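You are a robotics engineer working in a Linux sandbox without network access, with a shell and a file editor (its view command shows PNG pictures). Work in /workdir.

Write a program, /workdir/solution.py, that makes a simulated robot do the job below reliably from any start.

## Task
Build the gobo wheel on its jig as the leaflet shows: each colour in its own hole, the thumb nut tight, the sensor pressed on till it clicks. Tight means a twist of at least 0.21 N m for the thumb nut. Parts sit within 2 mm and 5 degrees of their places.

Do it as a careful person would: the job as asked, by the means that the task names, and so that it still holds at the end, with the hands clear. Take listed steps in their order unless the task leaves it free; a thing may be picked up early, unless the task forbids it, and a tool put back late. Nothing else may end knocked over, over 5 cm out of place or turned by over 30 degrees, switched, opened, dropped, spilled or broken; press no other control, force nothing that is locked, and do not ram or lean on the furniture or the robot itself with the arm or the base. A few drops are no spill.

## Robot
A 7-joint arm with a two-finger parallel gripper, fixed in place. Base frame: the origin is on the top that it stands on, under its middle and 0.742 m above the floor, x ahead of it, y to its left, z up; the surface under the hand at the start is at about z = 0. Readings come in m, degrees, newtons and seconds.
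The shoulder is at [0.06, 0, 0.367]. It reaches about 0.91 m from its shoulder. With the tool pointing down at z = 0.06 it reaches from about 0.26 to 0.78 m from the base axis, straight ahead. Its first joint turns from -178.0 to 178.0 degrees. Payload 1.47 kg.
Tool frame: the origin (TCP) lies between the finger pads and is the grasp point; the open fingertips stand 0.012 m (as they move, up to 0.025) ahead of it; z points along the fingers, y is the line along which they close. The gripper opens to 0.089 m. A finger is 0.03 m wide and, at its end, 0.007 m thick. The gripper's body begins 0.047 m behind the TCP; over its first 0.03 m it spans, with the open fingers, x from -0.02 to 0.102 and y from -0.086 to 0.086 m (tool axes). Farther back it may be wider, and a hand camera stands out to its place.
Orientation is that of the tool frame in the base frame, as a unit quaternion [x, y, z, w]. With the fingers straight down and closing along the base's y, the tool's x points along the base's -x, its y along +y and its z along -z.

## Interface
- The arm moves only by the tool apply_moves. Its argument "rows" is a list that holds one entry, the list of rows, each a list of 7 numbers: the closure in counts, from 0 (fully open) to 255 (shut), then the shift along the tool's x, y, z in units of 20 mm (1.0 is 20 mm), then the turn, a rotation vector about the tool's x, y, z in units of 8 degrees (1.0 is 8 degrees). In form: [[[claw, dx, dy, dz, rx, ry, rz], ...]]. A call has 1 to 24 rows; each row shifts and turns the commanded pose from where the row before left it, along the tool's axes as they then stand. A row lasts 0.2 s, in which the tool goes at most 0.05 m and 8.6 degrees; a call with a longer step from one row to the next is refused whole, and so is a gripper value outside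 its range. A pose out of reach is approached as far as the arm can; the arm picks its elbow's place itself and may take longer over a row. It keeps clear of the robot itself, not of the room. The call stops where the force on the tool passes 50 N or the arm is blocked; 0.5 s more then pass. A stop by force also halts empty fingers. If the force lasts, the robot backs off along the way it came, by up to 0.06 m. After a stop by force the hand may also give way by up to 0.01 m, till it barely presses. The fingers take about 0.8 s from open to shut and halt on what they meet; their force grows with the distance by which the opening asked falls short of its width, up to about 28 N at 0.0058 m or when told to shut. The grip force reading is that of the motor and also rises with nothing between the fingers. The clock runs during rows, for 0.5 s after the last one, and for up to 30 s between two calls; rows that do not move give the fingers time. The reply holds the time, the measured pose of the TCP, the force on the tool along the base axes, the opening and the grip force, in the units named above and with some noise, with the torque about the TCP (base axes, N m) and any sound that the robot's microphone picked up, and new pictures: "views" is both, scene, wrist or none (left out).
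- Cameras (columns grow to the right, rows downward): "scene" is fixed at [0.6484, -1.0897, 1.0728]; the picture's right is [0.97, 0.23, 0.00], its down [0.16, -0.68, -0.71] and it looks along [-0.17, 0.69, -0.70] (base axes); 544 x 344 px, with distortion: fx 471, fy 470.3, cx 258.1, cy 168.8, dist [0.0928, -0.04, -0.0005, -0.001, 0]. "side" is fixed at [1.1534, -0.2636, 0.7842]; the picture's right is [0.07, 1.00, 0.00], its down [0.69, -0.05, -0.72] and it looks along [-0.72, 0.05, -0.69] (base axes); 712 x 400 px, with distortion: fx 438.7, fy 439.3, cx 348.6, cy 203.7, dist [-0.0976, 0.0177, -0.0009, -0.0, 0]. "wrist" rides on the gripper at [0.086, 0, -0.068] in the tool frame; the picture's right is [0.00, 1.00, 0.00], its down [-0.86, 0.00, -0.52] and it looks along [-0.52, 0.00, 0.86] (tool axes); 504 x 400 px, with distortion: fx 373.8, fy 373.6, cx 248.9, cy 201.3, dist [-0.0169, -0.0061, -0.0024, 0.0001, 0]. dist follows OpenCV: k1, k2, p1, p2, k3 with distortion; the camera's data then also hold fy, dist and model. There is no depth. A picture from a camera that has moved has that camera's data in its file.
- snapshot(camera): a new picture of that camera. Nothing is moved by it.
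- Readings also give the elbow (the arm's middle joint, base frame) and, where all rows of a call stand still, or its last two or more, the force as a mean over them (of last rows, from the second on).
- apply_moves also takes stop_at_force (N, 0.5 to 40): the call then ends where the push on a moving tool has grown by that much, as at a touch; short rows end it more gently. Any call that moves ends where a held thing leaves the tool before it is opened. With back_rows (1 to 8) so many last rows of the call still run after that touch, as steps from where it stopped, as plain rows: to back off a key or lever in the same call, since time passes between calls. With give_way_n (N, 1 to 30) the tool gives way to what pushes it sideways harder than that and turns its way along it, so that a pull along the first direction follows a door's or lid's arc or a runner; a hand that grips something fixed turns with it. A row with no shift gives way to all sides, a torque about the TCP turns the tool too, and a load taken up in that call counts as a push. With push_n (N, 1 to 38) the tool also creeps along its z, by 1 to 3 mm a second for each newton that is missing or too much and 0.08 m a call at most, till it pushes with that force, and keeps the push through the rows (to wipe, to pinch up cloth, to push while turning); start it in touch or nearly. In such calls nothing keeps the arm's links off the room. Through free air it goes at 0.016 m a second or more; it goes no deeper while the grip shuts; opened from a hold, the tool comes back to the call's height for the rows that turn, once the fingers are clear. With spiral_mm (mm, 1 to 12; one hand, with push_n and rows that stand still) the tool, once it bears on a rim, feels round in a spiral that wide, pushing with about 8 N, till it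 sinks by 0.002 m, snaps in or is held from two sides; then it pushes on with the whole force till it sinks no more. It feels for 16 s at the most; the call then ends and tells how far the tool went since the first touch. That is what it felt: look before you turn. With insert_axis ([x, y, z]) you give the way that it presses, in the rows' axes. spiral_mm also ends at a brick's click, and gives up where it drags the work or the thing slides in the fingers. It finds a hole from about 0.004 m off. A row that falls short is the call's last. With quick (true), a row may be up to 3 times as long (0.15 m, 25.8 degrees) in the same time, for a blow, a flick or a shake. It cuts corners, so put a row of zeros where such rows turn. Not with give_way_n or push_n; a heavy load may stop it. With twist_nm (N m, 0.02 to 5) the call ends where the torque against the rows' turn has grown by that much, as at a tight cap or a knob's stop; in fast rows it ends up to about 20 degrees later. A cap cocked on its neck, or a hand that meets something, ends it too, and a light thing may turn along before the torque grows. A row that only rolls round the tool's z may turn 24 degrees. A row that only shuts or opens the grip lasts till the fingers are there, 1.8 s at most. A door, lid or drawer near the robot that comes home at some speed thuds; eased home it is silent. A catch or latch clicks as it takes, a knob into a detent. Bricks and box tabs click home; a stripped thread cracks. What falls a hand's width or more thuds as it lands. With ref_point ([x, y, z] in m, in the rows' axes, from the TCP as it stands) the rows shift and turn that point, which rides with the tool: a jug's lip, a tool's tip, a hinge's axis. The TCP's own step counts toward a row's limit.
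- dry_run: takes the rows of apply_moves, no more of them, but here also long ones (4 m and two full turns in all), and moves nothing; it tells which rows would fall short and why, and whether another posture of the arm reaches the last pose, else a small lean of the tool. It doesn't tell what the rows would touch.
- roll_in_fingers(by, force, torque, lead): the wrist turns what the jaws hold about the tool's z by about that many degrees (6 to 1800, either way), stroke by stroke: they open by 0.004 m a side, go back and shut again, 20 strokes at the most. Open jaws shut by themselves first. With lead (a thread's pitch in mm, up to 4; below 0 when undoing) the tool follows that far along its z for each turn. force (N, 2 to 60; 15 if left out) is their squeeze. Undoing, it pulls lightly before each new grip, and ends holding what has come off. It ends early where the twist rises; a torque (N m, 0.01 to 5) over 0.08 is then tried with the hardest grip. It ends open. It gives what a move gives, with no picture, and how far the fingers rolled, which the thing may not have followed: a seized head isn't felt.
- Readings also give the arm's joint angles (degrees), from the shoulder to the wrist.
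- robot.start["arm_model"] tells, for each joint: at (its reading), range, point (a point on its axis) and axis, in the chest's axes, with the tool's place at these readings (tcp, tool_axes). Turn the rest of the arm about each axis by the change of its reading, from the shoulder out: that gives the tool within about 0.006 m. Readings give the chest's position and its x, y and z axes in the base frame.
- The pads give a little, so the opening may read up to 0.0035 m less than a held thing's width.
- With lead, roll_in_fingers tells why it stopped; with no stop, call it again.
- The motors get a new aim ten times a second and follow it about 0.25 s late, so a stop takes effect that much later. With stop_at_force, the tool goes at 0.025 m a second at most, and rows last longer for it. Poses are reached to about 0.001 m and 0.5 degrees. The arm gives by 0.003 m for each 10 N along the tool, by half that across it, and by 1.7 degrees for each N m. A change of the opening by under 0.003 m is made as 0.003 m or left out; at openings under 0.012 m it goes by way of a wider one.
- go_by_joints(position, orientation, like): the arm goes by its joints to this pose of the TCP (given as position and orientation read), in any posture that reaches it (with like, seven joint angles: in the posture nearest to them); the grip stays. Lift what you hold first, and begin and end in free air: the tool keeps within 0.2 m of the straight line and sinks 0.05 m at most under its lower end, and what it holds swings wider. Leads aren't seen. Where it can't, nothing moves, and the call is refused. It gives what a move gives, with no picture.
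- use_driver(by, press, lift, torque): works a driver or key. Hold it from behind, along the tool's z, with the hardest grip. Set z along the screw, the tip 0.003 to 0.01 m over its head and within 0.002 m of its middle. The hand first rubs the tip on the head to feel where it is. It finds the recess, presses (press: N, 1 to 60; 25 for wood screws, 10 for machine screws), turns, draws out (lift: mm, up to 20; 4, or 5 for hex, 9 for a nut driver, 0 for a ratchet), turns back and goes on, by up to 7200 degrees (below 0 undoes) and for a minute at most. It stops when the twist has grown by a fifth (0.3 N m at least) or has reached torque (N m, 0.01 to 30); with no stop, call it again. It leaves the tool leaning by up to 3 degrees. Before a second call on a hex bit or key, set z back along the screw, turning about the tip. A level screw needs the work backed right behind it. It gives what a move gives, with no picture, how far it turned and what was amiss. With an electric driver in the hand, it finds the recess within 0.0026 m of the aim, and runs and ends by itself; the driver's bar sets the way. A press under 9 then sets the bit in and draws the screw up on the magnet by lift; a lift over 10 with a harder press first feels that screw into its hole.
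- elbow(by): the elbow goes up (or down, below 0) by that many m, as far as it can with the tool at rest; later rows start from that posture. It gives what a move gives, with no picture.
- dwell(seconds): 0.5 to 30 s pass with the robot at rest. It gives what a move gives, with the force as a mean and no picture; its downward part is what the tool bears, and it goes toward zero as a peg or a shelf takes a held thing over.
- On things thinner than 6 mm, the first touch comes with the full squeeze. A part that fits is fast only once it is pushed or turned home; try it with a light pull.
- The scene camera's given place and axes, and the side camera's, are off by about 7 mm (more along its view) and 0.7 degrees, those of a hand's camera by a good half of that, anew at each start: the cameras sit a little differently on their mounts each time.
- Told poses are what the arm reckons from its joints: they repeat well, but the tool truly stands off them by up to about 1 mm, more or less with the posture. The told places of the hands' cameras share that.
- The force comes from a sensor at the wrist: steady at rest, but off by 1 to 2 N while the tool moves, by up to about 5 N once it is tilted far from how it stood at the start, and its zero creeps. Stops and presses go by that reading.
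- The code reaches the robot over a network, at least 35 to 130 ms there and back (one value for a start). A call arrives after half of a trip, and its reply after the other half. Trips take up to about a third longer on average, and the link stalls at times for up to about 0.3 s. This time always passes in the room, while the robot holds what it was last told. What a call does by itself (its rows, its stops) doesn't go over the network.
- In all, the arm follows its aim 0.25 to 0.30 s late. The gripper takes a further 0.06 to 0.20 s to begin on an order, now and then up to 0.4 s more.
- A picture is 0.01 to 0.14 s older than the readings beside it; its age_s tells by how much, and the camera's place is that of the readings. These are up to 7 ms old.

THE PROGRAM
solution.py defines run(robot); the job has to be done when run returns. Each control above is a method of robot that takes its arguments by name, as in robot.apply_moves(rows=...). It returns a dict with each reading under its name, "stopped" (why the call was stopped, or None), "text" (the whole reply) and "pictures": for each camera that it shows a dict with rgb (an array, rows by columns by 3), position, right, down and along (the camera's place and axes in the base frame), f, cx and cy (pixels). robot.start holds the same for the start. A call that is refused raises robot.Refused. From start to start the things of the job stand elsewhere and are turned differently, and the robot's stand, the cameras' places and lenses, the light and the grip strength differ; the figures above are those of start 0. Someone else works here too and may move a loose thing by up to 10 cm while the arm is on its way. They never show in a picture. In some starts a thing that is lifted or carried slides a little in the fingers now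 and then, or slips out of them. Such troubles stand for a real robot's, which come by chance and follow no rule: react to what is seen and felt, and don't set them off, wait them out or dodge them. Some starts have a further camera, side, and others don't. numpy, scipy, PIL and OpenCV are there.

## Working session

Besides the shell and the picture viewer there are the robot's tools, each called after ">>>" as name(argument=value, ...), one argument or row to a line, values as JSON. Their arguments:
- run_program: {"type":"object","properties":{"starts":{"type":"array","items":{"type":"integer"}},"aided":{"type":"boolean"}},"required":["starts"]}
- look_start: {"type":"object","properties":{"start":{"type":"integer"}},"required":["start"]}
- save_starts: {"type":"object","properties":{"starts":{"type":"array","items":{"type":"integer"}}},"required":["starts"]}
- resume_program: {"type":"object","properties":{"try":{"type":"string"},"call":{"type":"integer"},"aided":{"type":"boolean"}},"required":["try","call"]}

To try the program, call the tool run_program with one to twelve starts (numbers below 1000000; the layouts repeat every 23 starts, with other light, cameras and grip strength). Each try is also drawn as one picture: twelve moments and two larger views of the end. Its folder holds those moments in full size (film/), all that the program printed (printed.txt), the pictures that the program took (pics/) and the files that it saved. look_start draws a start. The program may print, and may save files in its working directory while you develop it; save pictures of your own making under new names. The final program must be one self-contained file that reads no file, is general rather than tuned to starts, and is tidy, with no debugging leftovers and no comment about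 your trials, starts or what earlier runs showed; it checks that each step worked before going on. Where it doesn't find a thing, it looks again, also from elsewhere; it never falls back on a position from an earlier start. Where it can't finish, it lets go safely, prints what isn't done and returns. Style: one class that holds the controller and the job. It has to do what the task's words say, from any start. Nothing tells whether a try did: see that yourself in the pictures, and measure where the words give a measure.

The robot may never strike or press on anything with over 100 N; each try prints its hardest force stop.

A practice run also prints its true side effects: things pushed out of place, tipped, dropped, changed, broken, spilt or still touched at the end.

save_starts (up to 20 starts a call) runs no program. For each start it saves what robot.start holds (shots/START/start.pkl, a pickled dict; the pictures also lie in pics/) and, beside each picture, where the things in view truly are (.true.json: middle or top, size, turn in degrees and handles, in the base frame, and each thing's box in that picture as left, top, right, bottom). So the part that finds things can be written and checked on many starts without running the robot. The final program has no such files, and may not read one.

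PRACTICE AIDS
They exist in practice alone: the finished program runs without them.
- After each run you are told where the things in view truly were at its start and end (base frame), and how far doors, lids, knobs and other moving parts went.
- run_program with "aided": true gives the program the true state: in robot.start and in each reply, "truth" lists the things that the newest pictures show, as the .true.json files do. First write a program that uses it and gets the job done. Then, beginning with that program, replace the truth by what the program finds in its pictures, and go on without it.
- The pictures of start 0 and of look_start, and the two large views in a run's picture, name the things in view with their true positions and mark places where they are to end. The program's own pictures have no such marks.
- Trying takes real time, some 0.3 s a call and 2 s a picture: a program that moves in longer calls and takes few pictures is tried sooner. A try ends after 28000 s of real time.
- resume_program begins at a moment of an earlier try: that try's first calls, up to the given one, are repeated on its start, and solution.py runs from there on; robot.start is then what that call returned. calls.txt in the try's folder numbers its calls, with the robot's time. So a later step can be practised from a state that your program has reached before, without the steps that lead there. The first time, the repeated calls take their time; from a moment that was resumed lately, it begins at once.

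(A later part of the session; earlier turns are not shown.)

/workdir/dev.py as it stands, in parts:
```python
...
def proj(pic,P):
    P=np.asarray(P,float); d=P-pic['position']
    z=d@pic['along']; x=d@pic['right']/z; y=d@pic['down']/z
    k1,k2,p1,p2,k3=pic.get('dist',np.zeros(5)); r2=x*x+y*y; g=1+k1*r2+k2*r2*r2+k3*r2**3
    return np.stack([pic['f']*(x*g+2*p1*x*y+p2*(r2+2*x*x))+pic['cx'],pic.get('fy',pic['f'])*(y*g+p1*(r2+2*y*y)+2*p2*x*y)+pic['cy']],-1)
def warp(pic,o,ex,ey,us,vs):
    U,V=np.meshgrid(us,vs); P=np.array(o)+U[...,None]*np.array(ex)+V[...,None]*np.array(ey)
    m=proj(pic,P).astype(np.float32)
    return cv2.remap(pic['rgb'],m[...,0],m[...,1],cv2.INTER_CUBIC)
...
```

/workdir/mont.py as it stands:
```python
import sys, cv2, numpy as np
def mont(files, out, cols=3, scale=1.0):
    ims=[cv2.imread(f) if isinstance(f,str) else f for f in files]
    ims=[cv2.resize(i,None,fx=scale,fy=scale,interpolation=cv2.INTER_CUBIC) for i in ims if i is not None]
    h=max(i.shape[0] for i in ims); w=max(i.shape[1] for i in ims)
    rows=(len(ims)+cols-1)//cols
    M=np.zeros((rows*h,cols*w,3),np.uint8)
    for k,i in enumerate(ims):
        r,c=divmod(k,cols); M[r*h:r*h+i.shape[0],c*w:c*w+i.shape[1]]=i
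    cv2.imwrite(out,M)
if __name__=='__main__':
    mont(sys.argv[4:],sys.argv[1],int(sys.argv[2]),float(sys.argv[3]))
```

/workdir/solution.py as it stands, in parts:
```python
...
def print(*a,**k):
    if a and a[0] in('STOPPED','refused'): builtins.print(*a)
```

View /workdir/v/a.png

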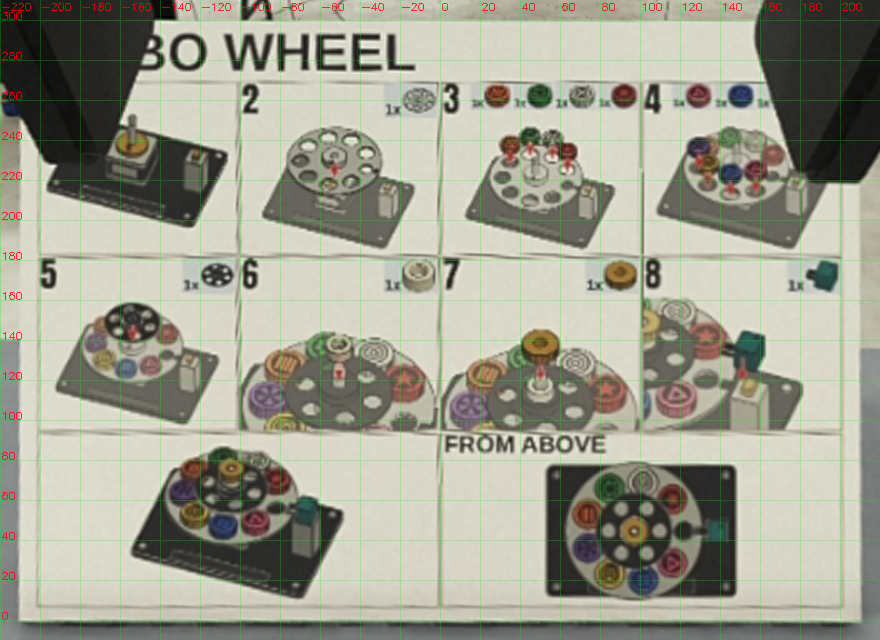

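```bash
cd /workdir && ls && cat lib0.py && cat dev.py && cat meas.py
```

```text
ba0.py
dev.py
kin.py
lib0.py
meas.py
mont.py
pics
runs
shots
solution.py
start0
v
import numpy as np, cv2, pickle
from scipy.spatial.transform import Rotation as Rot
np.set_printoptions(precision=4,suppress=True)
CAM_P=np.array([0.086,0,-0.068])
def unit(v):
    v=np.asarray(v,float); return v/np.linalg.norm(v)
def down(yaw,tilt=0.0):
    """tool x points along base direction yaw+180; tilt>0 leans fingers towards direction yaw"""
    R0=np.array([[-1,0,0],[0,1,0],[0,0,-1.]])
    return Rot.from_euler('z',yaw,degrees=True).as_matrix()@Rot.from_euler('y',-tilt,degrees=True).as_matrix()@R0
class Arm:
    def __init__(s,robot):
        s.robot=robot; s.claw=0; s.take(robot.start); s.log=[]
    def take(s,r):
        s.r=r; s.p=np.array(r['position']); s.R=Rot.from_quat(r['orientation']).as_matrix(); return r
    def rows(s,p,R,step=0.045,turn=8.0):
        rv=Rot.from_matrix(s.R.T@R).as_rotvec()
        n=max(1,int(np.ceil(np.linalg.norm(p-s.p)/step)),int(np.ceil(np.degrees(np.linalg.norm(rv))/turn)))
        out=[]
        for i in range(n):
            Ri=s.R@Rot.from_rotvec(rv*i/n).as_matrix()
            out.append([s.claw,*(Ri.T@(p-s.p)/n/0.02).tolist(),*(np.degrees(rv)/n/8).tolist()])
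        return out
    def move(s,p,R=None,step=0.045,turn=8.0,**k):
        R=s.R if R is None else R; p=np.array(p,float)
        rows=s.rows(p,R,step,turn)
        for i in range(0,len(rows),24):
            r=s.take(s.robot.apply_moves(rows=[rows[i:i+24]],**k))
            if r['stopped']: print('STOPPED',r['stopped']); break
        e=s.p-p
        print('move',p,'err',e*1000,'rot',np.degrees(Rot.from_matrix(s.R.T@R).magnitude()).round(2),'q',r['joint angles'],'F',r['contact_force'])
        return r
    def grip(s,c,n=1):
        s.claw=c
        r=s.take(s.robot.apply_moves(rows=[[[c,0,0,0,0,0,0]]*n])); print('grip',c,r['opening'],r['gripper_force']); return r
    def snap(s,name,cam='wrist'):
        r=s.robot.snapshot(camera=cam)
        pic=r['pictures'][cam]
        d=dict(pic=pic,p=s.p,R=s.R,truth=r.get('truth'),opening=s.r['opening'],keys=list(r))
        pickle.dump(d,open(name+'.pkl','wb')); cv2.imwrite(name+'.png',pic['rgb'][...,::-1]); return r
    def cam_pose(s,target,dist,yaw,pitch):
        """camera looks at target, pitch = angle of view from straight down towards yaw"""
        R=down(yaw,pitch-31.1)
        along=R@np.array([-0.5168,0,0.8562])
        return np.array(target)-along*dist-R@CAM_P,R
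class Kin:
    def __init__(s, st):
        m=st['arm_model']; s.at=np.array(m['at']); s.rng=np.array(m['range'])
        s.pt=np.array(m['point'])+np.array(st['chest position']); s.ax=np.array(m['axis']); s.ax/=np.linalg.norm(s.ax,axis=1)[:,None]
        s.tcp=np.array(m['tcp'])+np.array(st['chest position']); s.R=np.array(m['tool_axes']).T
    def fk(s,q):
        R=np.eye(3); t=np.zeros(3); P=[];A=[]
        rs=Rot.from_rotvec(s.ax*np.radians(np.array(q)-s.at)[:,None]).as_matrix()
        for i in range(7):
            P.append(R@s.pt[i]+t); A.append(R@s.ax[i])
            t=t+R@(s.pt[i]-rs[i]@s.pt[i]); R=R@rs[i]
        return R@s.tcp+t,R@s.R,np.array(P),np.array(A)
    def ik(s,p,R):
        az=np.degrees(np.arctan2(p[1],p[0]-.06))
        q=np.array([az,10,0,110,0,60,0.])
        _,R0,_,_=s.fk(q); x=R0.T@R[:,0]; q[6]=np.degrees(np.arctan2(x[1],x[0]))
        for it in range(100):
            pp,RR,P,A=s.fk(q)
            e=np.r_[p-pp,0.3*Rot.from_matrix(R@RR.T).as_rotvec()]
            J=np.r_[np.cross(A,pp-P).T,0.3*A.T]
            J=np.r_[J,[[0,0,.1,0,0,0,0]]]; e=np.r_[e,-.1*np.radians(q[2])]
            dq=np.linalg.solve(J.T@J+1e-4*np.eye(7),J.T@e); dq*=min(1,.3/np.abs(dq).max())
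            q=q+np.degrees(dq)
            if np.abs(dq).max()<1e-4: break
        q[6]=(q[6]+180)%360-180
        return q,np.linalg.norm(e[:6])
def goto(a,p,R):
    q,e=a.k.ik(np.array(p),R)
    try:
        r=a.take(a.robot.go_by_joints(position=list(map(float,p)),orientation=Rot.from_matrix(R).as_quat().tolist(),like=np.clip(q,-175,175).tolist()))
        print('goto',np.array(p),'err',(a.p-p)*1000,'rot',np.degrees(Rot.from_matrix(a.R.T@R).magnitude()).round(2),'q',r['joint angles'],'want',q.round(),round(e,4),r['stopped'],r['time_s'])
        return True
    except a.robot.Refused as ex:
        print('refused',np.array(p),q.round(),e,ex); return False
def fine(a,p,R=None,n=2):
    R=a.R if R is None else R
    for i in range(n): a.move(p,R)
def claw(w): return int(round(np.interp(w,[0,.0161,.0229,.0299,.0367,.0469,.068,.0889],[255,210,190,170,150,120,60,0])))
def still(a,n=2,**k):
    r=a.take(a.robot.apply_moves(rows=[[[a.claw,0,0,0,0,0,0]]*n],**k)); print('still',k,a.p,r['contact_force'],r['moment'],r['opening'],r['gripper_force'],r['stopped'],[l for l in r['text'].split('\n') if l.split(':')[0] not in ('time_s','position','orientation','contact_force','moment','opening','gripper_force','joint angles','elbow','chest position','chest axes')]); return r
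def tr(a,n):
    r=a.robot.snapshot(camera='scene'); print('TRUE',[t for t in r['truth'] if t['name']==n])
Z=np.array([0,0,1.])
J=np.array([.4050,-.0962,0]); JY=-50.2
def where(a,n):
    r=a.robot.snapshot(camera='scene'); t=[t for t in r['truth'] if t['name']==n][0]; return np.array(t['centre'])*[1,1,0],t['yaw']
def pick(a,n,y,w,z,off=None):
    c,yaw=where(a,n); a.move([a.p[0],a.p[1],.18]); a.move(c+Z*.18,down(y)); a.grip(claw(w))
    for i in range(3):
        a.move(c+Z*.06,down(y)); c2,yaw=where(a,n)
        if np.linalg.norm(c2-c)<.003: break
        c=c2; print('MOVED')
    if off is not None: c=c+off
    a.move(c+Z*.06,down(y)); a.move(c+Z*z,down(y),stop_at_force=5,step=.005); a.grip(255); a.move(c+Z*.18); a.snap(n.split()[0]+'_held'); return yaw
def extra(r): return [l for l in r['text'].split('\n') if l.split(':')[0] not in ('time_s','position','orientation','contact_force','moment','opening','gripper_force','elbow','chest position','chest axes')]
import json,pickle,numpy as np
from scipy.spatial.transform import Rotation as R
def truth(s):
    t={}
    for c in ['scene','side','wrist']:
        try:
            for x in json.load(open(f'shots/{s}/pics/000_{c}.true.json'))['things']: t[x['name']]=x
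        except FileNotFoundError: pass
    return t
def start(s): return pickle.load(open(f'shots/{s}/start.pkl','rb'))
import cv2
def proj(pic,P):
    P=np.asarray(P,float); d=P-pic['position']
    z=d@pic['along']; x=d@pic['right']/z; y=d@pic['down']/z
    k1,k2,p1,p2,k3=pic.get('dist',np.zeros(5)); r2=x*x+y*y; g=1+k1*r2+k2*r2*r2+k3*r2**3
    return np.stack([pic['f']*(x*g+2*p1*x*y+p2*(r2+2*x*x))+pic['cx'],pic.get('fy',pic['f'])*(y*g+p1*(r2+2*y*y)+2*p2*x*y)+pic['cy']],-1)
def warp(pic,o,ex,ey,us,vs):
    U,V=np.meshgrid(us,vs); P=np.array(o)+U[...,None]*np.array(ex)+V[...,None]*np.array(ey)
    m=proj(pic,P).astype(np.float32)
    return cv2.remap(pic['rgb'],m[...,0],m[...,1],cv2.INTER_CUBIC)
def gridwarp(pic,o,ex,ey,u0,u1,v0,v1,res=0.0002,step=10):
    us=np.arange(u0,u1,res); vs=np.arange(v1,v0,-res)
    im=warp(pic,o,ex,ey,us,vs)[...,::-1].copy()
    ov=im.copy()
    for u in range(int(np.ceil(u0*1000/step))*step,int(u1*1000),step):
        x=int(round((u/1000-u0)/res)); cv2.line(ov,(x,0),(x,len(vs)),(0,255,0),1); cv2.putText(im,str(u),(x+1,10),0,.35,(0,0,255))
    for v in range(int(np.ceil(v0*1000/step))*step,int(v1*1000),step):
        y=int(round((v1-v/1000)/res)); cv2.line(ov,(0,y),(len(us),y),(0,255,0),1); cv2.putText(im,str(v),(1,y-1),0,.35,(0,0,255))
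    return cv2.addWeighted(im,.75,ov,.25,0)
from ba0 import *
from mont import mont
def samp(img,uv):
    sh=uv.shape[:-1]; m=uv.reshape(-1,sh[-1],2).astype(np.float32)
    return cv2.remap(img,m[...,0],m[...,1],cv2.INTER_LINEAR,borderMode=cv2.BORDER_REPLICATE).reshape(*sh,-1)
def circ(c,r,n=48,a0=0,a1=360):
    a=np.radians(np.linspace(a0,a1,n,endpoint=False)); e=np.c_[np.cos(a),np.sin(a),0*a]
    return np.array(c)+r*e,np.c_[-e[:,1],e[:,0],0*a]
def seg(a,b,n=10):
    a=np.array(a,float);b=np.array(b,float); t=np.linspace(.15,.85,n)[:,None]
    return a+(b-a)*t,np.tile((b-a)/np.linalg.norm(b-a),(n,1))
def rect(x0,x1,y0,y1,z,n=10):
    c=[(x0,y0,z),(x1,y0,z),(x1,y1,z),(x0,y1,z)]
    return [seg(c[i],c[(i+1)%4],n) for i in range(4)]
def cat(L): return np.vstack([l[0] for l in L]),np.vstack([l[1] for l in L])
def fit(pics,model,x,rngs=(5,3,2,2),prior=None,out=None):
    x=np.array(x,float); x0=x.copy()
    for rg in rngs:
        O=[]
        for k,p in enumerate(pics):
            P,T=model(x,k); uv=proj(p,P); t=proj(p,P+T*1e-4)-uv; t/=np.linalg.norm(t,axis=1)[:,None]; n=np.c_[t[:,1],-t[:,0]]
            s=np.arange(-rg-1,rg+1.01,.25)
            pr=samp(cv2.GaussianBlur(p['rgb'].astype(np.float32),(0,0),.6),uv[:,None]+n[:,None]*s[None,:,None])
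            g=np.linalg.norm(pr[:,8:]-pr[:,:-8],axis=2); i=g.argmax(1); ok=(g.max(1)>8)&(i>0)&(i<g.shape[1]-1)&(uv>2).all(1)&(uv<[501,397]).all(1)
            O.append((uv+n*s[4:-4][i][:,None],n,ok))
        def res(y): return np.r_[np.concatenate([((proj(p,model(y,k)[0])-o[0])*o[1]).sum(1)*o[2] for k,(p,o) in enumerate(zip(pics,O))]),(y-x0)*.05]
        r=least_squares(res,x,loss='cauchy',f_scale=.5); x=r.x
    print(np.round(x,2),'med',np.median(np.abs(r.fun)).round(2))
    if out is not None:
        for k,p in enumerate(pics):
            uv=proj(p,model(x,k)[0]); lo=np.maximum(uv.min(0).astype(int)-12,0); hi=uv.max(0).astype(int)+12
            sc=380/max(hi-lo); im=cv2.resize(p['rgb'][lo[1]:hi[1],lo[0]:hi[0],::-1],None,fx=sc,fy=sc,interpolation=cv2.INTER_CUBIC)
            for u in ((uv-lo+.5)*sc-.5).round().astype(int): cv2.circle(im,tuple(map(int,u)),1,(0,255,0),-1)
            out.append(im)
    return x
def place(L,x,y,yaw):
    P,T=cat(L); M=R.from_euler('z',yaw,degrees=True).as_matrix(); return (P@M.T+[x,y,0])/1000,T@M.T
def ld(f): return corr(pickle.load(open(f,'rb'))['pic'],X)
if __name__=='__main__':
    out=[]
    J=[corr(v['pic'],X) for v in V]
    fit(J,lambda x,k:place([circ((0,0,x[3]),x[4])]+rect(x[5]-x[6],x[5]+x[6],-x[7],x[7],x[8])+rect(-x[9],x[9],-x[9],x[9],x[10]),*x[:3]),[405.1,-96,-50.3,58.5,21.5,92,12,12,62,28,52])
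    fit(J[:1]+J[3:5],lambda x,k:place(rect(x[0]-x[1],x[0]+x[1],-x[2],x[2],x[3]),405.1,-96,-50.26),[92,5,7,68],rngs=(2,2),out=out)
    fit(J[:1]+J[3:5],lambda x,k:place(rect(x[0],x[1],-x[2],x[2],8),405.1,-96,-50.26),[-99,115,74],out=out)
    C=[ld('runs/004_start0/carrier_top.pkl'),J[1]]
    def carr(x,k):
        L=[circ((0,0,x[3]),x[4]),circ((0,0,16),x[5]),circ((0,0,16),x[6],16),circ((0,-x[7],16),x[8],12)]
        for i in range(9): L.append(circ((x[9]*np.cos(i*2*np.pi/9),x[9]*np.sin(i*2*np.pi/9),x[3]),x[10] if i else x[11],24))
        return place(L,*x[:3])
    fit(C[:1],carr,[268,29,-31,4,77.5,19.5,5.4,14,3.2,56,13.5,10.5],out=out)
    D=[ld('runs/004_start0/disc_top.pkl'),ld('runs/005_start0/disc_150.pkl')]
    def disc(x,k):
        L=[circ((0,0,x[3]),x[4]),circ((0,0,x[9]),x[5]),circ((0,0,x[9]),x[6],16)]
        for i in range(6): L.append(circ((x[7]*np.cos(i*np.pi/3),x[7]*np.sin(i*np.pi/3),x[3]),x[8],24))
        return place(L,*x[:3])
    fit(D,disc,[334,280,-65,2.5,43,15.5,5.2,29,7.5,13],out=out)
    fit([ld('runs/004_start0/collar_top.pkl')],lambda x,k:place([circ((0,0,10),x[2]),circ((0,0,10),x[3])],*x[:2],0),[462,169,10.5,5.2],out=out)
    fit([ld('runs/004_start0/nut_top.pkl')],lambda x,k:place([circ((0,0,13),x[2]),circ((0,0,13),x[3])],*x[:2],0),[652,-44,14.5,5.2],out=out)
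    fit([ld('runs/004_start0/gobo_top.pkl')],lambda x,k:place([circ((0,0,18),x[2]),circ((0,0,18),x[3])],*x[:2],0),[456,21,16,11.5],out=out)
    fit([ld('runs/004_start0/sensor_top.pkl')],lambda x,k:place(rect(x[3],x[4],-x[5],x[5],21)+rect(x[6],x[3],-x[7],x[7],10),*x[:3]),[606,-127,77,-4,16,12,-16,4.5],out=out)
    mont(out,'v/a.png',5,1)
```

```bash
cd /workdir && cat solution.py | tail -60; cat kin.py; cat ba0.py; cat mont.py; ls runs; ls runs/009_start0 runs/009_start0/*/ | head -60
```

```text
    def ik(s,p,R):
        az=np.degrees(np.arctan2(p[1],p[0]-.06))
        q=np.array([az,10,0,110,0,60,0.])
        _,R0,_,_=s.fk(q); x=R0.T@R[:,0]; q[6]=np.degrees(np.arctan2(x[1],x[0]))
        for it in range(100):
            pp,RR,P,A=s.fk(q)
            e=np.r_[p-pp,0.3*Rot.from_matrix(R@RR.T).as_rotvec()]
            J=np.r_[np.cross(A,pp-P).T,0.3*A.T]
            J=np.r_[J,[[0,0,.1,0,0,0,0]]]; e=np.r_[e,-.1*np.radians(q[2])]
            dq=np.linalg.solve(J.T@J+1e-4*np.eye(7),J.T@e); dq*=min(1,.3/np.abs(dq).max())
            q=q+np.degrees(dq)
            if np.abs(dq).max()<1e-4: break
        q[6]=(q[6]+180)%360-180
        return q,np.linalg.norm(e[:6])
def goto(a,p,R):
    q,e=a.k.ik(np.array(p),R)
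    try:
        r=a.take(a.robot.go_by_joints(position=list(map(float,p)),orientation=Rot.from_matrix(R).as_quat().tolist(),like=np.clip(q,-175,175).tolist()))
        print('goto',np.array(p),'err',(a.p-p)*1000,'rot',np.degrees(Rot.from_matrix(a.R.T@R).magnitude()).round(2),'q',r['joint angles'],'want',q.round(),round(e,4),r['stopped'],r['time_s'])
        return True
    except a.robot.Refused as ex:
        print('refused',np.array(p),q.round(),e,ex); return False
def fine(a,p,R=None,n=2):
    R=a.R if R is None else R
    for i in range(n): a.move(p,R)
def claw(w): return int(round(np.interp(w,[0,.0161,.0229,.0299,.0367,.0469,.068,.0889],[255,210,190,170,150,120,60,0])))
def still(a,n=2,**k):
    r=a.take(a.robot.apply_moves(rows=[[[a.claw,0,0,0,0,0,0]]*n],**k)); print('still',k,a.p,r['contact_force'],r['moment'],r['opening'],r['gripper_force'],r['stopped'],[l for l in r['text'].split('\n') if l.split(':')[0] not in ('time_s','position','orientation','contact_force','moment','opening','gripper_force','joint angles','elbow','chest position','chest axes')]); return r
def tr(a,n):
    r=a.robot.snapshot(camera='scene'); print('TRUE',[t for t in r['truth'] if t['name']==n])
Z=np.array([0,0,1.])
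J=np.array([.4050,-.0962,0]); JY=-50.2
def where(a,n):
    r=a.robot.snapshot(camera='scene'); t=[t for t in r['truth'] if t['name']==n][0]; return np.array(t['centre'])*[1,1,0],t['yaw']
def pick(a,n,y,w,z,off=None):
    c,yaw=where(a,n); a.move([a.p[0],a.p[1],.18]); a.move(c+Z*.18,down(y)); a.grip(claw(w))
    for i in range(3):
        a.move(c+Z*.06,down(y)); c2,yaw=where(a,n)
        if np.linalg.norm(c2-c)<.003: break
        c=c2; print('MOVED')
    if off is not None: c=c+off
    a.move(c+Z*.06,down(y)); a.move(c+Z*z,down(y),stop_at_force=5,step=.005); a.grip(255); a.move(c+Z*.18); a.snap(n.split()[0]+'_held'); return yaw
def extra(r): return [l for l in r['text'].split('\n') if l.split(':')[0] not in ('time_s','position','orientation','contact_force','moment','opening','gripper_force','elbow','chest position','chest axes')]
def hand(yaw,tilt): return Rot.from_euler('ZY',[yaw,-tilt],degrees=True).as_matrix()@np.diag([1.,-1,-1])
def run(robot):
    a=Arm(robot); a.k=Kin(robot.start); out=[]
    a.move(a.p+[0,0,.45-a.p[2]])
    az=np.degrees(np.arctan2(a.p[1],a.p[0]-.06))
    def P(r,az,z): return np.array([.06+r*np.cos(np.radians(az)),r*np.sin(np.radians(az)),z])
    goto(a,P(.45,az,.45),hand(az,10))
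    for r,t,azs in ((.45,10,(-90,-45,0,45,90)),(.62,31,(85,51,17,-17,-51,-85))):
        for z in azs:
            for m in np.linspace(az,z,int(abs(z-az)/45)+2)[1:]: a.move(P(r,m,.42),hand(m,t))
            az=z
            rr=a.take(robot.apply_moves(rows=[[[0]*7]],views='wrist')); out.append({k:rr[k] for k in rr if k!='text'})
    pickle.dump((robot.start,out),open('survey.pkl','wb'))
    import os; open('printed2.txt','w').close()
import builtins
def print(*a,**k):
    if a and a[0] in('STOPPED','refused'): builtins.print(*a)
import numpy as np, pickle
from scipy.spatial.transform import Rotation as Rot
class Kin:
    def __init__(s, st):
        m=st['arm_model']; s.at=np.array(m['at']); s.rng=np.array(m['range'])
        s.pt=np.array(m['point'])+np.array(st['chest position']); s.ax=np.array(m['axis']); s.ax/=np.linalg.norm(s.ax,axis=1)[:,None]
        s.tcp=np.array(m['tcp'])+np.array(st['chest position']); s.R=np.array(m['tool_axes']).T
    def fk(s,q):
        R=np.eye(3); t=np.zeros(3); P=[];A=[]
        for i in range(7):
            P.append(R@s.pt[i]+t); A.append(R@s.ax[i])
            r=Rot.from_rotvec(s.ax[i]*np.radians(q[i]-s.at[i])).as_matrix()
            t=t+R@(s.pt[i]-r@s.pt[i]); R=R@r
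        return R@s.tcp+t,R@s.R,np.array(P),np.array(A)
from dev import *
from scipy.optimize import least_squares
np.set_printoptions(precision=4,suppress=True)
names=['jig_top']+['jig_%d'%k for k in range(5)]
V=[pickle.load(open(f'runs/004_start0/{n}.pkl','rb')) for n in names]
obs=[dict(A=(394,96),B=(511,242),C=(294,416),D=(176,281),T=(337,290),P=(351,297)),
dict(A=(1103,26),B=(1218,204),C=(950,316),D=(802,235),T=(993,400),P=(1009,326)),
dict(A=(1451,68),B=(1777,12),C=(1759,290),D=(1579,307),T=(1652,394),P=(1679,305)),
dict(B=(126,567),C=(538,692),D=(413,818),T=(327,911),P=(337,808)),
dict(D=(828,612),A=(1202,720),C=(805,778),B=(1080,832),T=(976,920)),
dict(D=(1735,584),C=(1437,630),A=(1735,826),T=(1618,917),P=(1591,836))]
def corr(pic,x):
    M=np.stack([pic['right'],pic['down'],pic['along']],1); M2=M@R.from_rotvec(x[3:6]).as_matrix()
    p=dict(pic); p['position']=pic['position']+M@x[:3]; p['right'],p['down'],p['along']=M2.T; return p
keys='ABCDTP'
def res(x):
    out=[]
    for k,(v,o) in enumerate(zip(V,obs)):
        pic=corr(v['pic'],x)
        for n,uv in o.items():
            uv=(np.array(uv)-[655*(k%3),520*(k//3)]+.5)/1.3-.5
            i=keys.index(n); out+=list(proj(pic,x[6+3*i:9+3*i])-uv)
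    return np.array(out)
s=least_squares(res,np.r_[np.zeros(6),np.tile([.41,-.09,.02],6)],x_scale=.01)
X=s.x[:6]
if __name__=='__main__':
    print(s.x[:3]*1000,np.degrees(s.x[3:6]),np.sqrt(np.mean(s.fun**2))); print(s.fun.round(1))
    P=s.x[6:].reshape(-1,3); print(P)
    ex=(P[0]+P[1]-P[2]-P[3]); ex[2]=0; ex/=np.linalg.norm(ex); ey=np.array([-ex[1],ex[0],0]); print(np.degrees(np.arctan2(ex[1],ex[0])))
    print(((P-P[4])@np.array([ex,ey]).T)*1000)
    for v in V:
        pic=v['pic']; print(v['R'].T@(pic['position']-v['p']), v['R'].T@pic['along'],v['R'].T@pic['right'])
import sys, cv2, numpy as np
def mont(files, out, cols=3, scale=1.0):
    ims=[cv2.imread(f) if isinstance(f,str) else f for f in files]
    ims=[cv2.resize(i,None,fx=scale,fy=scale,interpolation=cv2.INTER_CUBIC) for i in ims if i is not None]
    h=max(i.shape[0] for i in ims); w=max(i.shape[1] for i in ims)
    rows=(len(ims)+cols-1)//cols
    M=np.zeros((rows*h,cols*w,3),np.uint8)
    for k,i in enumerate(ims):
        r,c=divmod(k,cols); M[r*h:r*h+i.shape[0],c*w:c*w+i.shape[1]]=i
    cv2.imwrite(out,M)
if __name__=='__main__':
    mont(sys.argv[4:],sys.argv[1],int(sys.argv[2]),float(sys.argv[3]))
003_start0
004_start0
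005_start0
006_start0
007_start0
008_start0
009_start0
009_start1
009_start10
009_start11
009_start2
009_start3
009_start4
009_start5
009_start6
009_start7
009_start8
009_start9
010_start12
010_start13
010_start14
010_start15
010_start16
010_start17
010_start18
010_start19
010_start20
010_start21
010_start22
runs/009_start0:
calls.txt
film
film.png
pics
printed.txt
printed2.txt
solution.py
survey.pkl

runs/009_start0/film/:
00_0s.png
01_7s.png
02_13s.png
03_13s.png
04_18s.png
05_24s.png
06_29s.png
07_35s.png
08_41s.png
09_41s.png
10_48s.png
11_52s.png

runs/009_start0/pics/:
000_scene.json
000_scene.png
000_side.json
000_side.png
000_wrist.json
000_wrist.png
008_wrist.json
008_wrist.png
011_wrist.json
011_wrist.png
015_wrist.json
015_wrist.png
019_wrist.json
019_wrist.png
023_wrist.json
023_wrist.png
026_wrist.json
026_wrist.png
028_wrist.json
028_wrist.png
031_wrist.json
031_wrist.png
033_wrist.json
033_wrist.png
036_wrist.json
036_wrist.png
038_wrist.json
038_wrist.png
```

```bash
cd /workdir && python3 - <<'E'
import pickle,cv2,numpy as np
from mont import mont
st,R=pickle.load(open('runs/009_start3/survey.pkl','rb'))
mont([r['pictures']['wrist']['rgb'][...,::-1] for r in R]+[st['pictures']['scene']['rgb'][...,::-1]],'v/a.png',4,.9)
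print(R[0].keys()); print({k:v for k,v in R[0]['pictures']['wrist'].items() if k!='rgb'})
for t in R[2]['truth']: print(t)
print(st.keys())
print(st['arm_model'])
E
```

```text
dict_keys(['stopped', 'time_s', 'position', 'orientation', 'contact_force', 'mean force', 'moment', 'opening', 'gripper_force', 'joint angles', 'elbow', "joints allow a turn about the tool's z of", 'chest position', 'chest axes', 'truth', 'pictures'])
{'position': array([ 0.0591, -0.5231,  0.504 ]), 'right': array([-1.0e+00,  5.0e-04,  4.9e-03]), 'down': array([0.0021, 0.9341, 0.3568]), 'along': array([-0.0044,  0.3568, -0.9341]), 'f': 373.8, 'cx': 248.9, 'cy': 201.3, 'fy': 373.6, 'dist': array([-0.0169, -0.0061, -0.0024,  0.0001,  0.    ]), 'model': 'radial', 'age_s': 0.024}
{'name': 'gobo carrier', 'centre': [0.503, 0.261, 0.008], 'size': [0.155, 0.155, 0.016], 'yaw': -68.0, 'tilt': 0, 'foot_top_z': [0.0, 0.016]}
{'name': 'red gobo', 'centre': [0.372, -0.171, 0.009], 'size': [0.032, 0.032, 0.018], 'yaw': -123.0, 'tilt': 0, 'foot_top_z': [0.0, 0.018]}
{'name': 'white gobo', 'centre': [0.345, 0.144, 0.009], 'size': [0.032, 0.032, 0.018], 'yaw': -115.0, 'tilt': 0, 'foot_top_z': [0.0, 0.018]}
{'name': 'green gobo', 'centre': [0.174, -0.276, 0.009], 'size': [0.032, 0.032, 0.018], 'yaw': 12.0, 'tilt': 0, 'foot_top_z': [0.0, 0.018]}
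{'name': 'orange gobo', 'centre': [0.47, -0.04, 0.009], 'size': [0.032, 0.032, 0.018], 'yaw': 37.0, 'tilt': 0, 'foot_top_z': [0.0, 0.018]}
{'name': 'purple gobo', 'centre': [0.265, 0.032, 0.009], 'size': [0.032, 0.032, 0.018], 'yaw': -163.0, 'tilt': 0, 'foot_top_z': [0.0, 0.018]}
{'name': 'yellow gobo', 'centre': [0.008, -0.209, 0.009], 'size': [0.032, 0.032, 0.018], 'yaw': -171.0, 'tilt': 0, 'foot_top_z': [0.0, 0.018]}
{'name': 'blue gobo', 'centre': [0.201, -0.001, 0.009], 'size': [0.032, 0.032, 0.018], 'yaw': 68.0, 'tilt': 0, 'foot_top_z': [0.0, 0.018]}
{'name': 'pink gobo', 'centre': [0.574, -0.04, 0.009], 'size': [0.032, 0.032, 0.018], 'yaw': 38.0, 'tilt': 0, 'foot_top_z': [0.0, 0.018]}
{'name': 'retaining disc', 'centre': [0.631, 0.029, 0.007], 'size': [0.086, 0.086, 0.013], 'yaw': -112.0, 'tilt': 0, 'foot_top_z': [0.0, 0.013]}
{'name': 'nylon collar', 'centre': [0.76, 0.06, 0.005], 'size': [0.021, 0.021, 0.01], 'yaw': 12.0, 'tilt': 0, 'foot_top_z': [0.0, 0.01]}
{'name': 'thumb nut', 'centre': [0.271, -0.126, 0.007], 'size': [0.029, 0.029, 0.013], 'yaw': 170.0, 'tilt': 0, 'foot_top_z': [0.0, 0.013]}
{'name': 'index sensor', 'centre': [0.153, -0.343, 0.011], 'size': [0.032, 0.024, 0.022], 'yaw': -121.0, 'tilt': 0, 'foot_top_z': [0.0, 0.022]}
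{'name': 'leaflet', 'centre': [0.634, -0.263, 0.133], 'size': [0.42, 0.193, 0.265], 'yaw': -131.0, 'tilt': 0, 'foot_top_z': [0.0, 0.265]}
dict_keys(['stopped', 'text', 'time_s', 'position', 'orientation', 'contact_force', 'moment', 'opening', 'gripper_force', 'joint angles', 'elbow', 'chest position', 'chest axes', 'truth', 'pictures', 'arm_model'])
{'at': [-51.03, -15.37, 25.2, 122.02, 6.8, 72.1, 151.31], 'range': [[-175.0, 175.0], [-116.0, 118.0], [-175.0, 175.0], [-3.0, 181.0], [-175.0, 175.0], [-95.0, 178.0], [-175.0, 175.0]], 'point': [[0.06, 0.0, 0.0], [0.06, 0.0, 0.0], [0.0112, 0.0604, 0.2826], [0.0573, 0.0388, 0.2951], [0.3683, -0.1211, 0.2629], [0.3683, -0.1211, 0.2629], [0.4349, -0.1577, 0.1659]], 'axis': [[0.0, 0.0, 1.0], [0.7775, 0.6289, 0.0], [-0.1667, 0.2061, 0.9642], [0.4453, 0.8882, -0.1129], [0.8343, -0.4574, -0.3078], [0.4806, 0.8769, -0.0003], [-0.0005, -0.0001, -1.0]], 'slides': [False, False, False, False, False, False, False], 'tcp': [0.4348, -0.1577, 0.0161], 'tool_axes': [[-1.0, 0.0006, 0.0005], [0.0006, 1.0, -0.0001], [-0.0005, -0.0001, -1.0]]}
```

View /workdir/v/a.png

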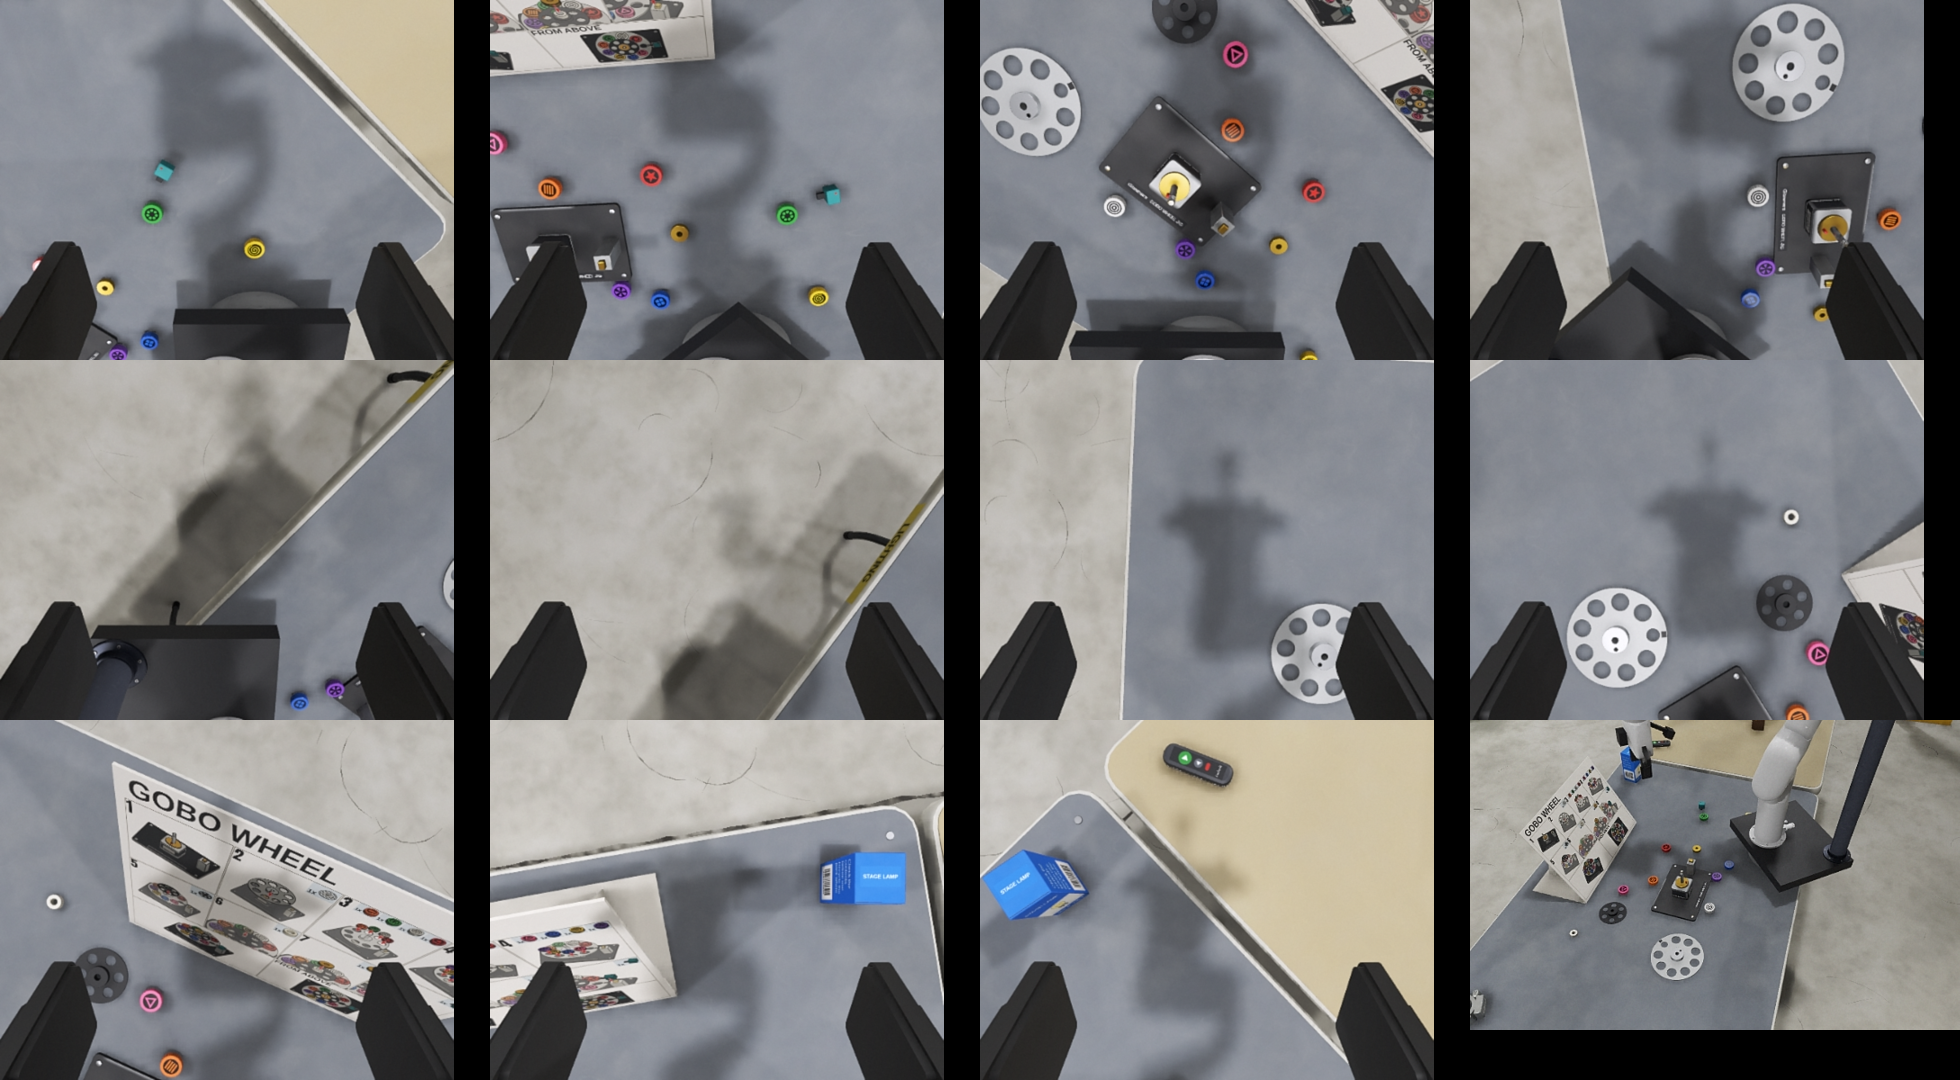

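```bash
cd /workdir && cat >> dev.py <<'E'
def survey(s): return pickle.load(open(f'runs/{"009" if s<12 else "010"}_start{s}/survey.pkl','rb'))
def struth(s):
    st,Rr=survey(s); t={}
    for r in [st]+Rr:
        for x in r['truth']: t[x['name']]=x
    return t
E
python3 - <<'E'
from dev import *
from mont import mont
out=[]
for s in range(23):
    st,Rr=survey(s); t=struth(s)['leaflet']; a=np.radians(t['yaw']); c=np.array(t['centre'])*[1,1,0]
    ex=np.array([np.cos(a),np.sin(a),0]); ey=np.array([-ex[1],ex[0],0]); up=ey*.5+np.array([0,0,.866]); o=c-ey*.0965+[0,0,.0045]; n=np.cross(ex,up)
    P=o+ex*.0965+up*.045; best=None
    for r in Rr:
        p=r['pictures']['wrist']; uv=proj(p,P); d=p['position']-P; L=np.linalg.norm(d)
        if d@p['along']>0 or not(30<uv[0]<474 and 25<uv[1]<(370 if 130<uv[0]<370 else 250)): continue
        q=d@n/L**3
        if best is None or q>best[0]: best=(q,p)
    if best is None: print(s,'none'); continue
    im=warp(best[1],o,ex,up,np.arange(.04,.16,.0004),np.arange(.09,0,-.0004))[...,::-1].copy(); cv2.putText(im,str(s),(3,15),0,.6,(0,0,255),2); out.append(im)
mont(out,'v/a.png',6,1)
E
```

```text
(no output)
```

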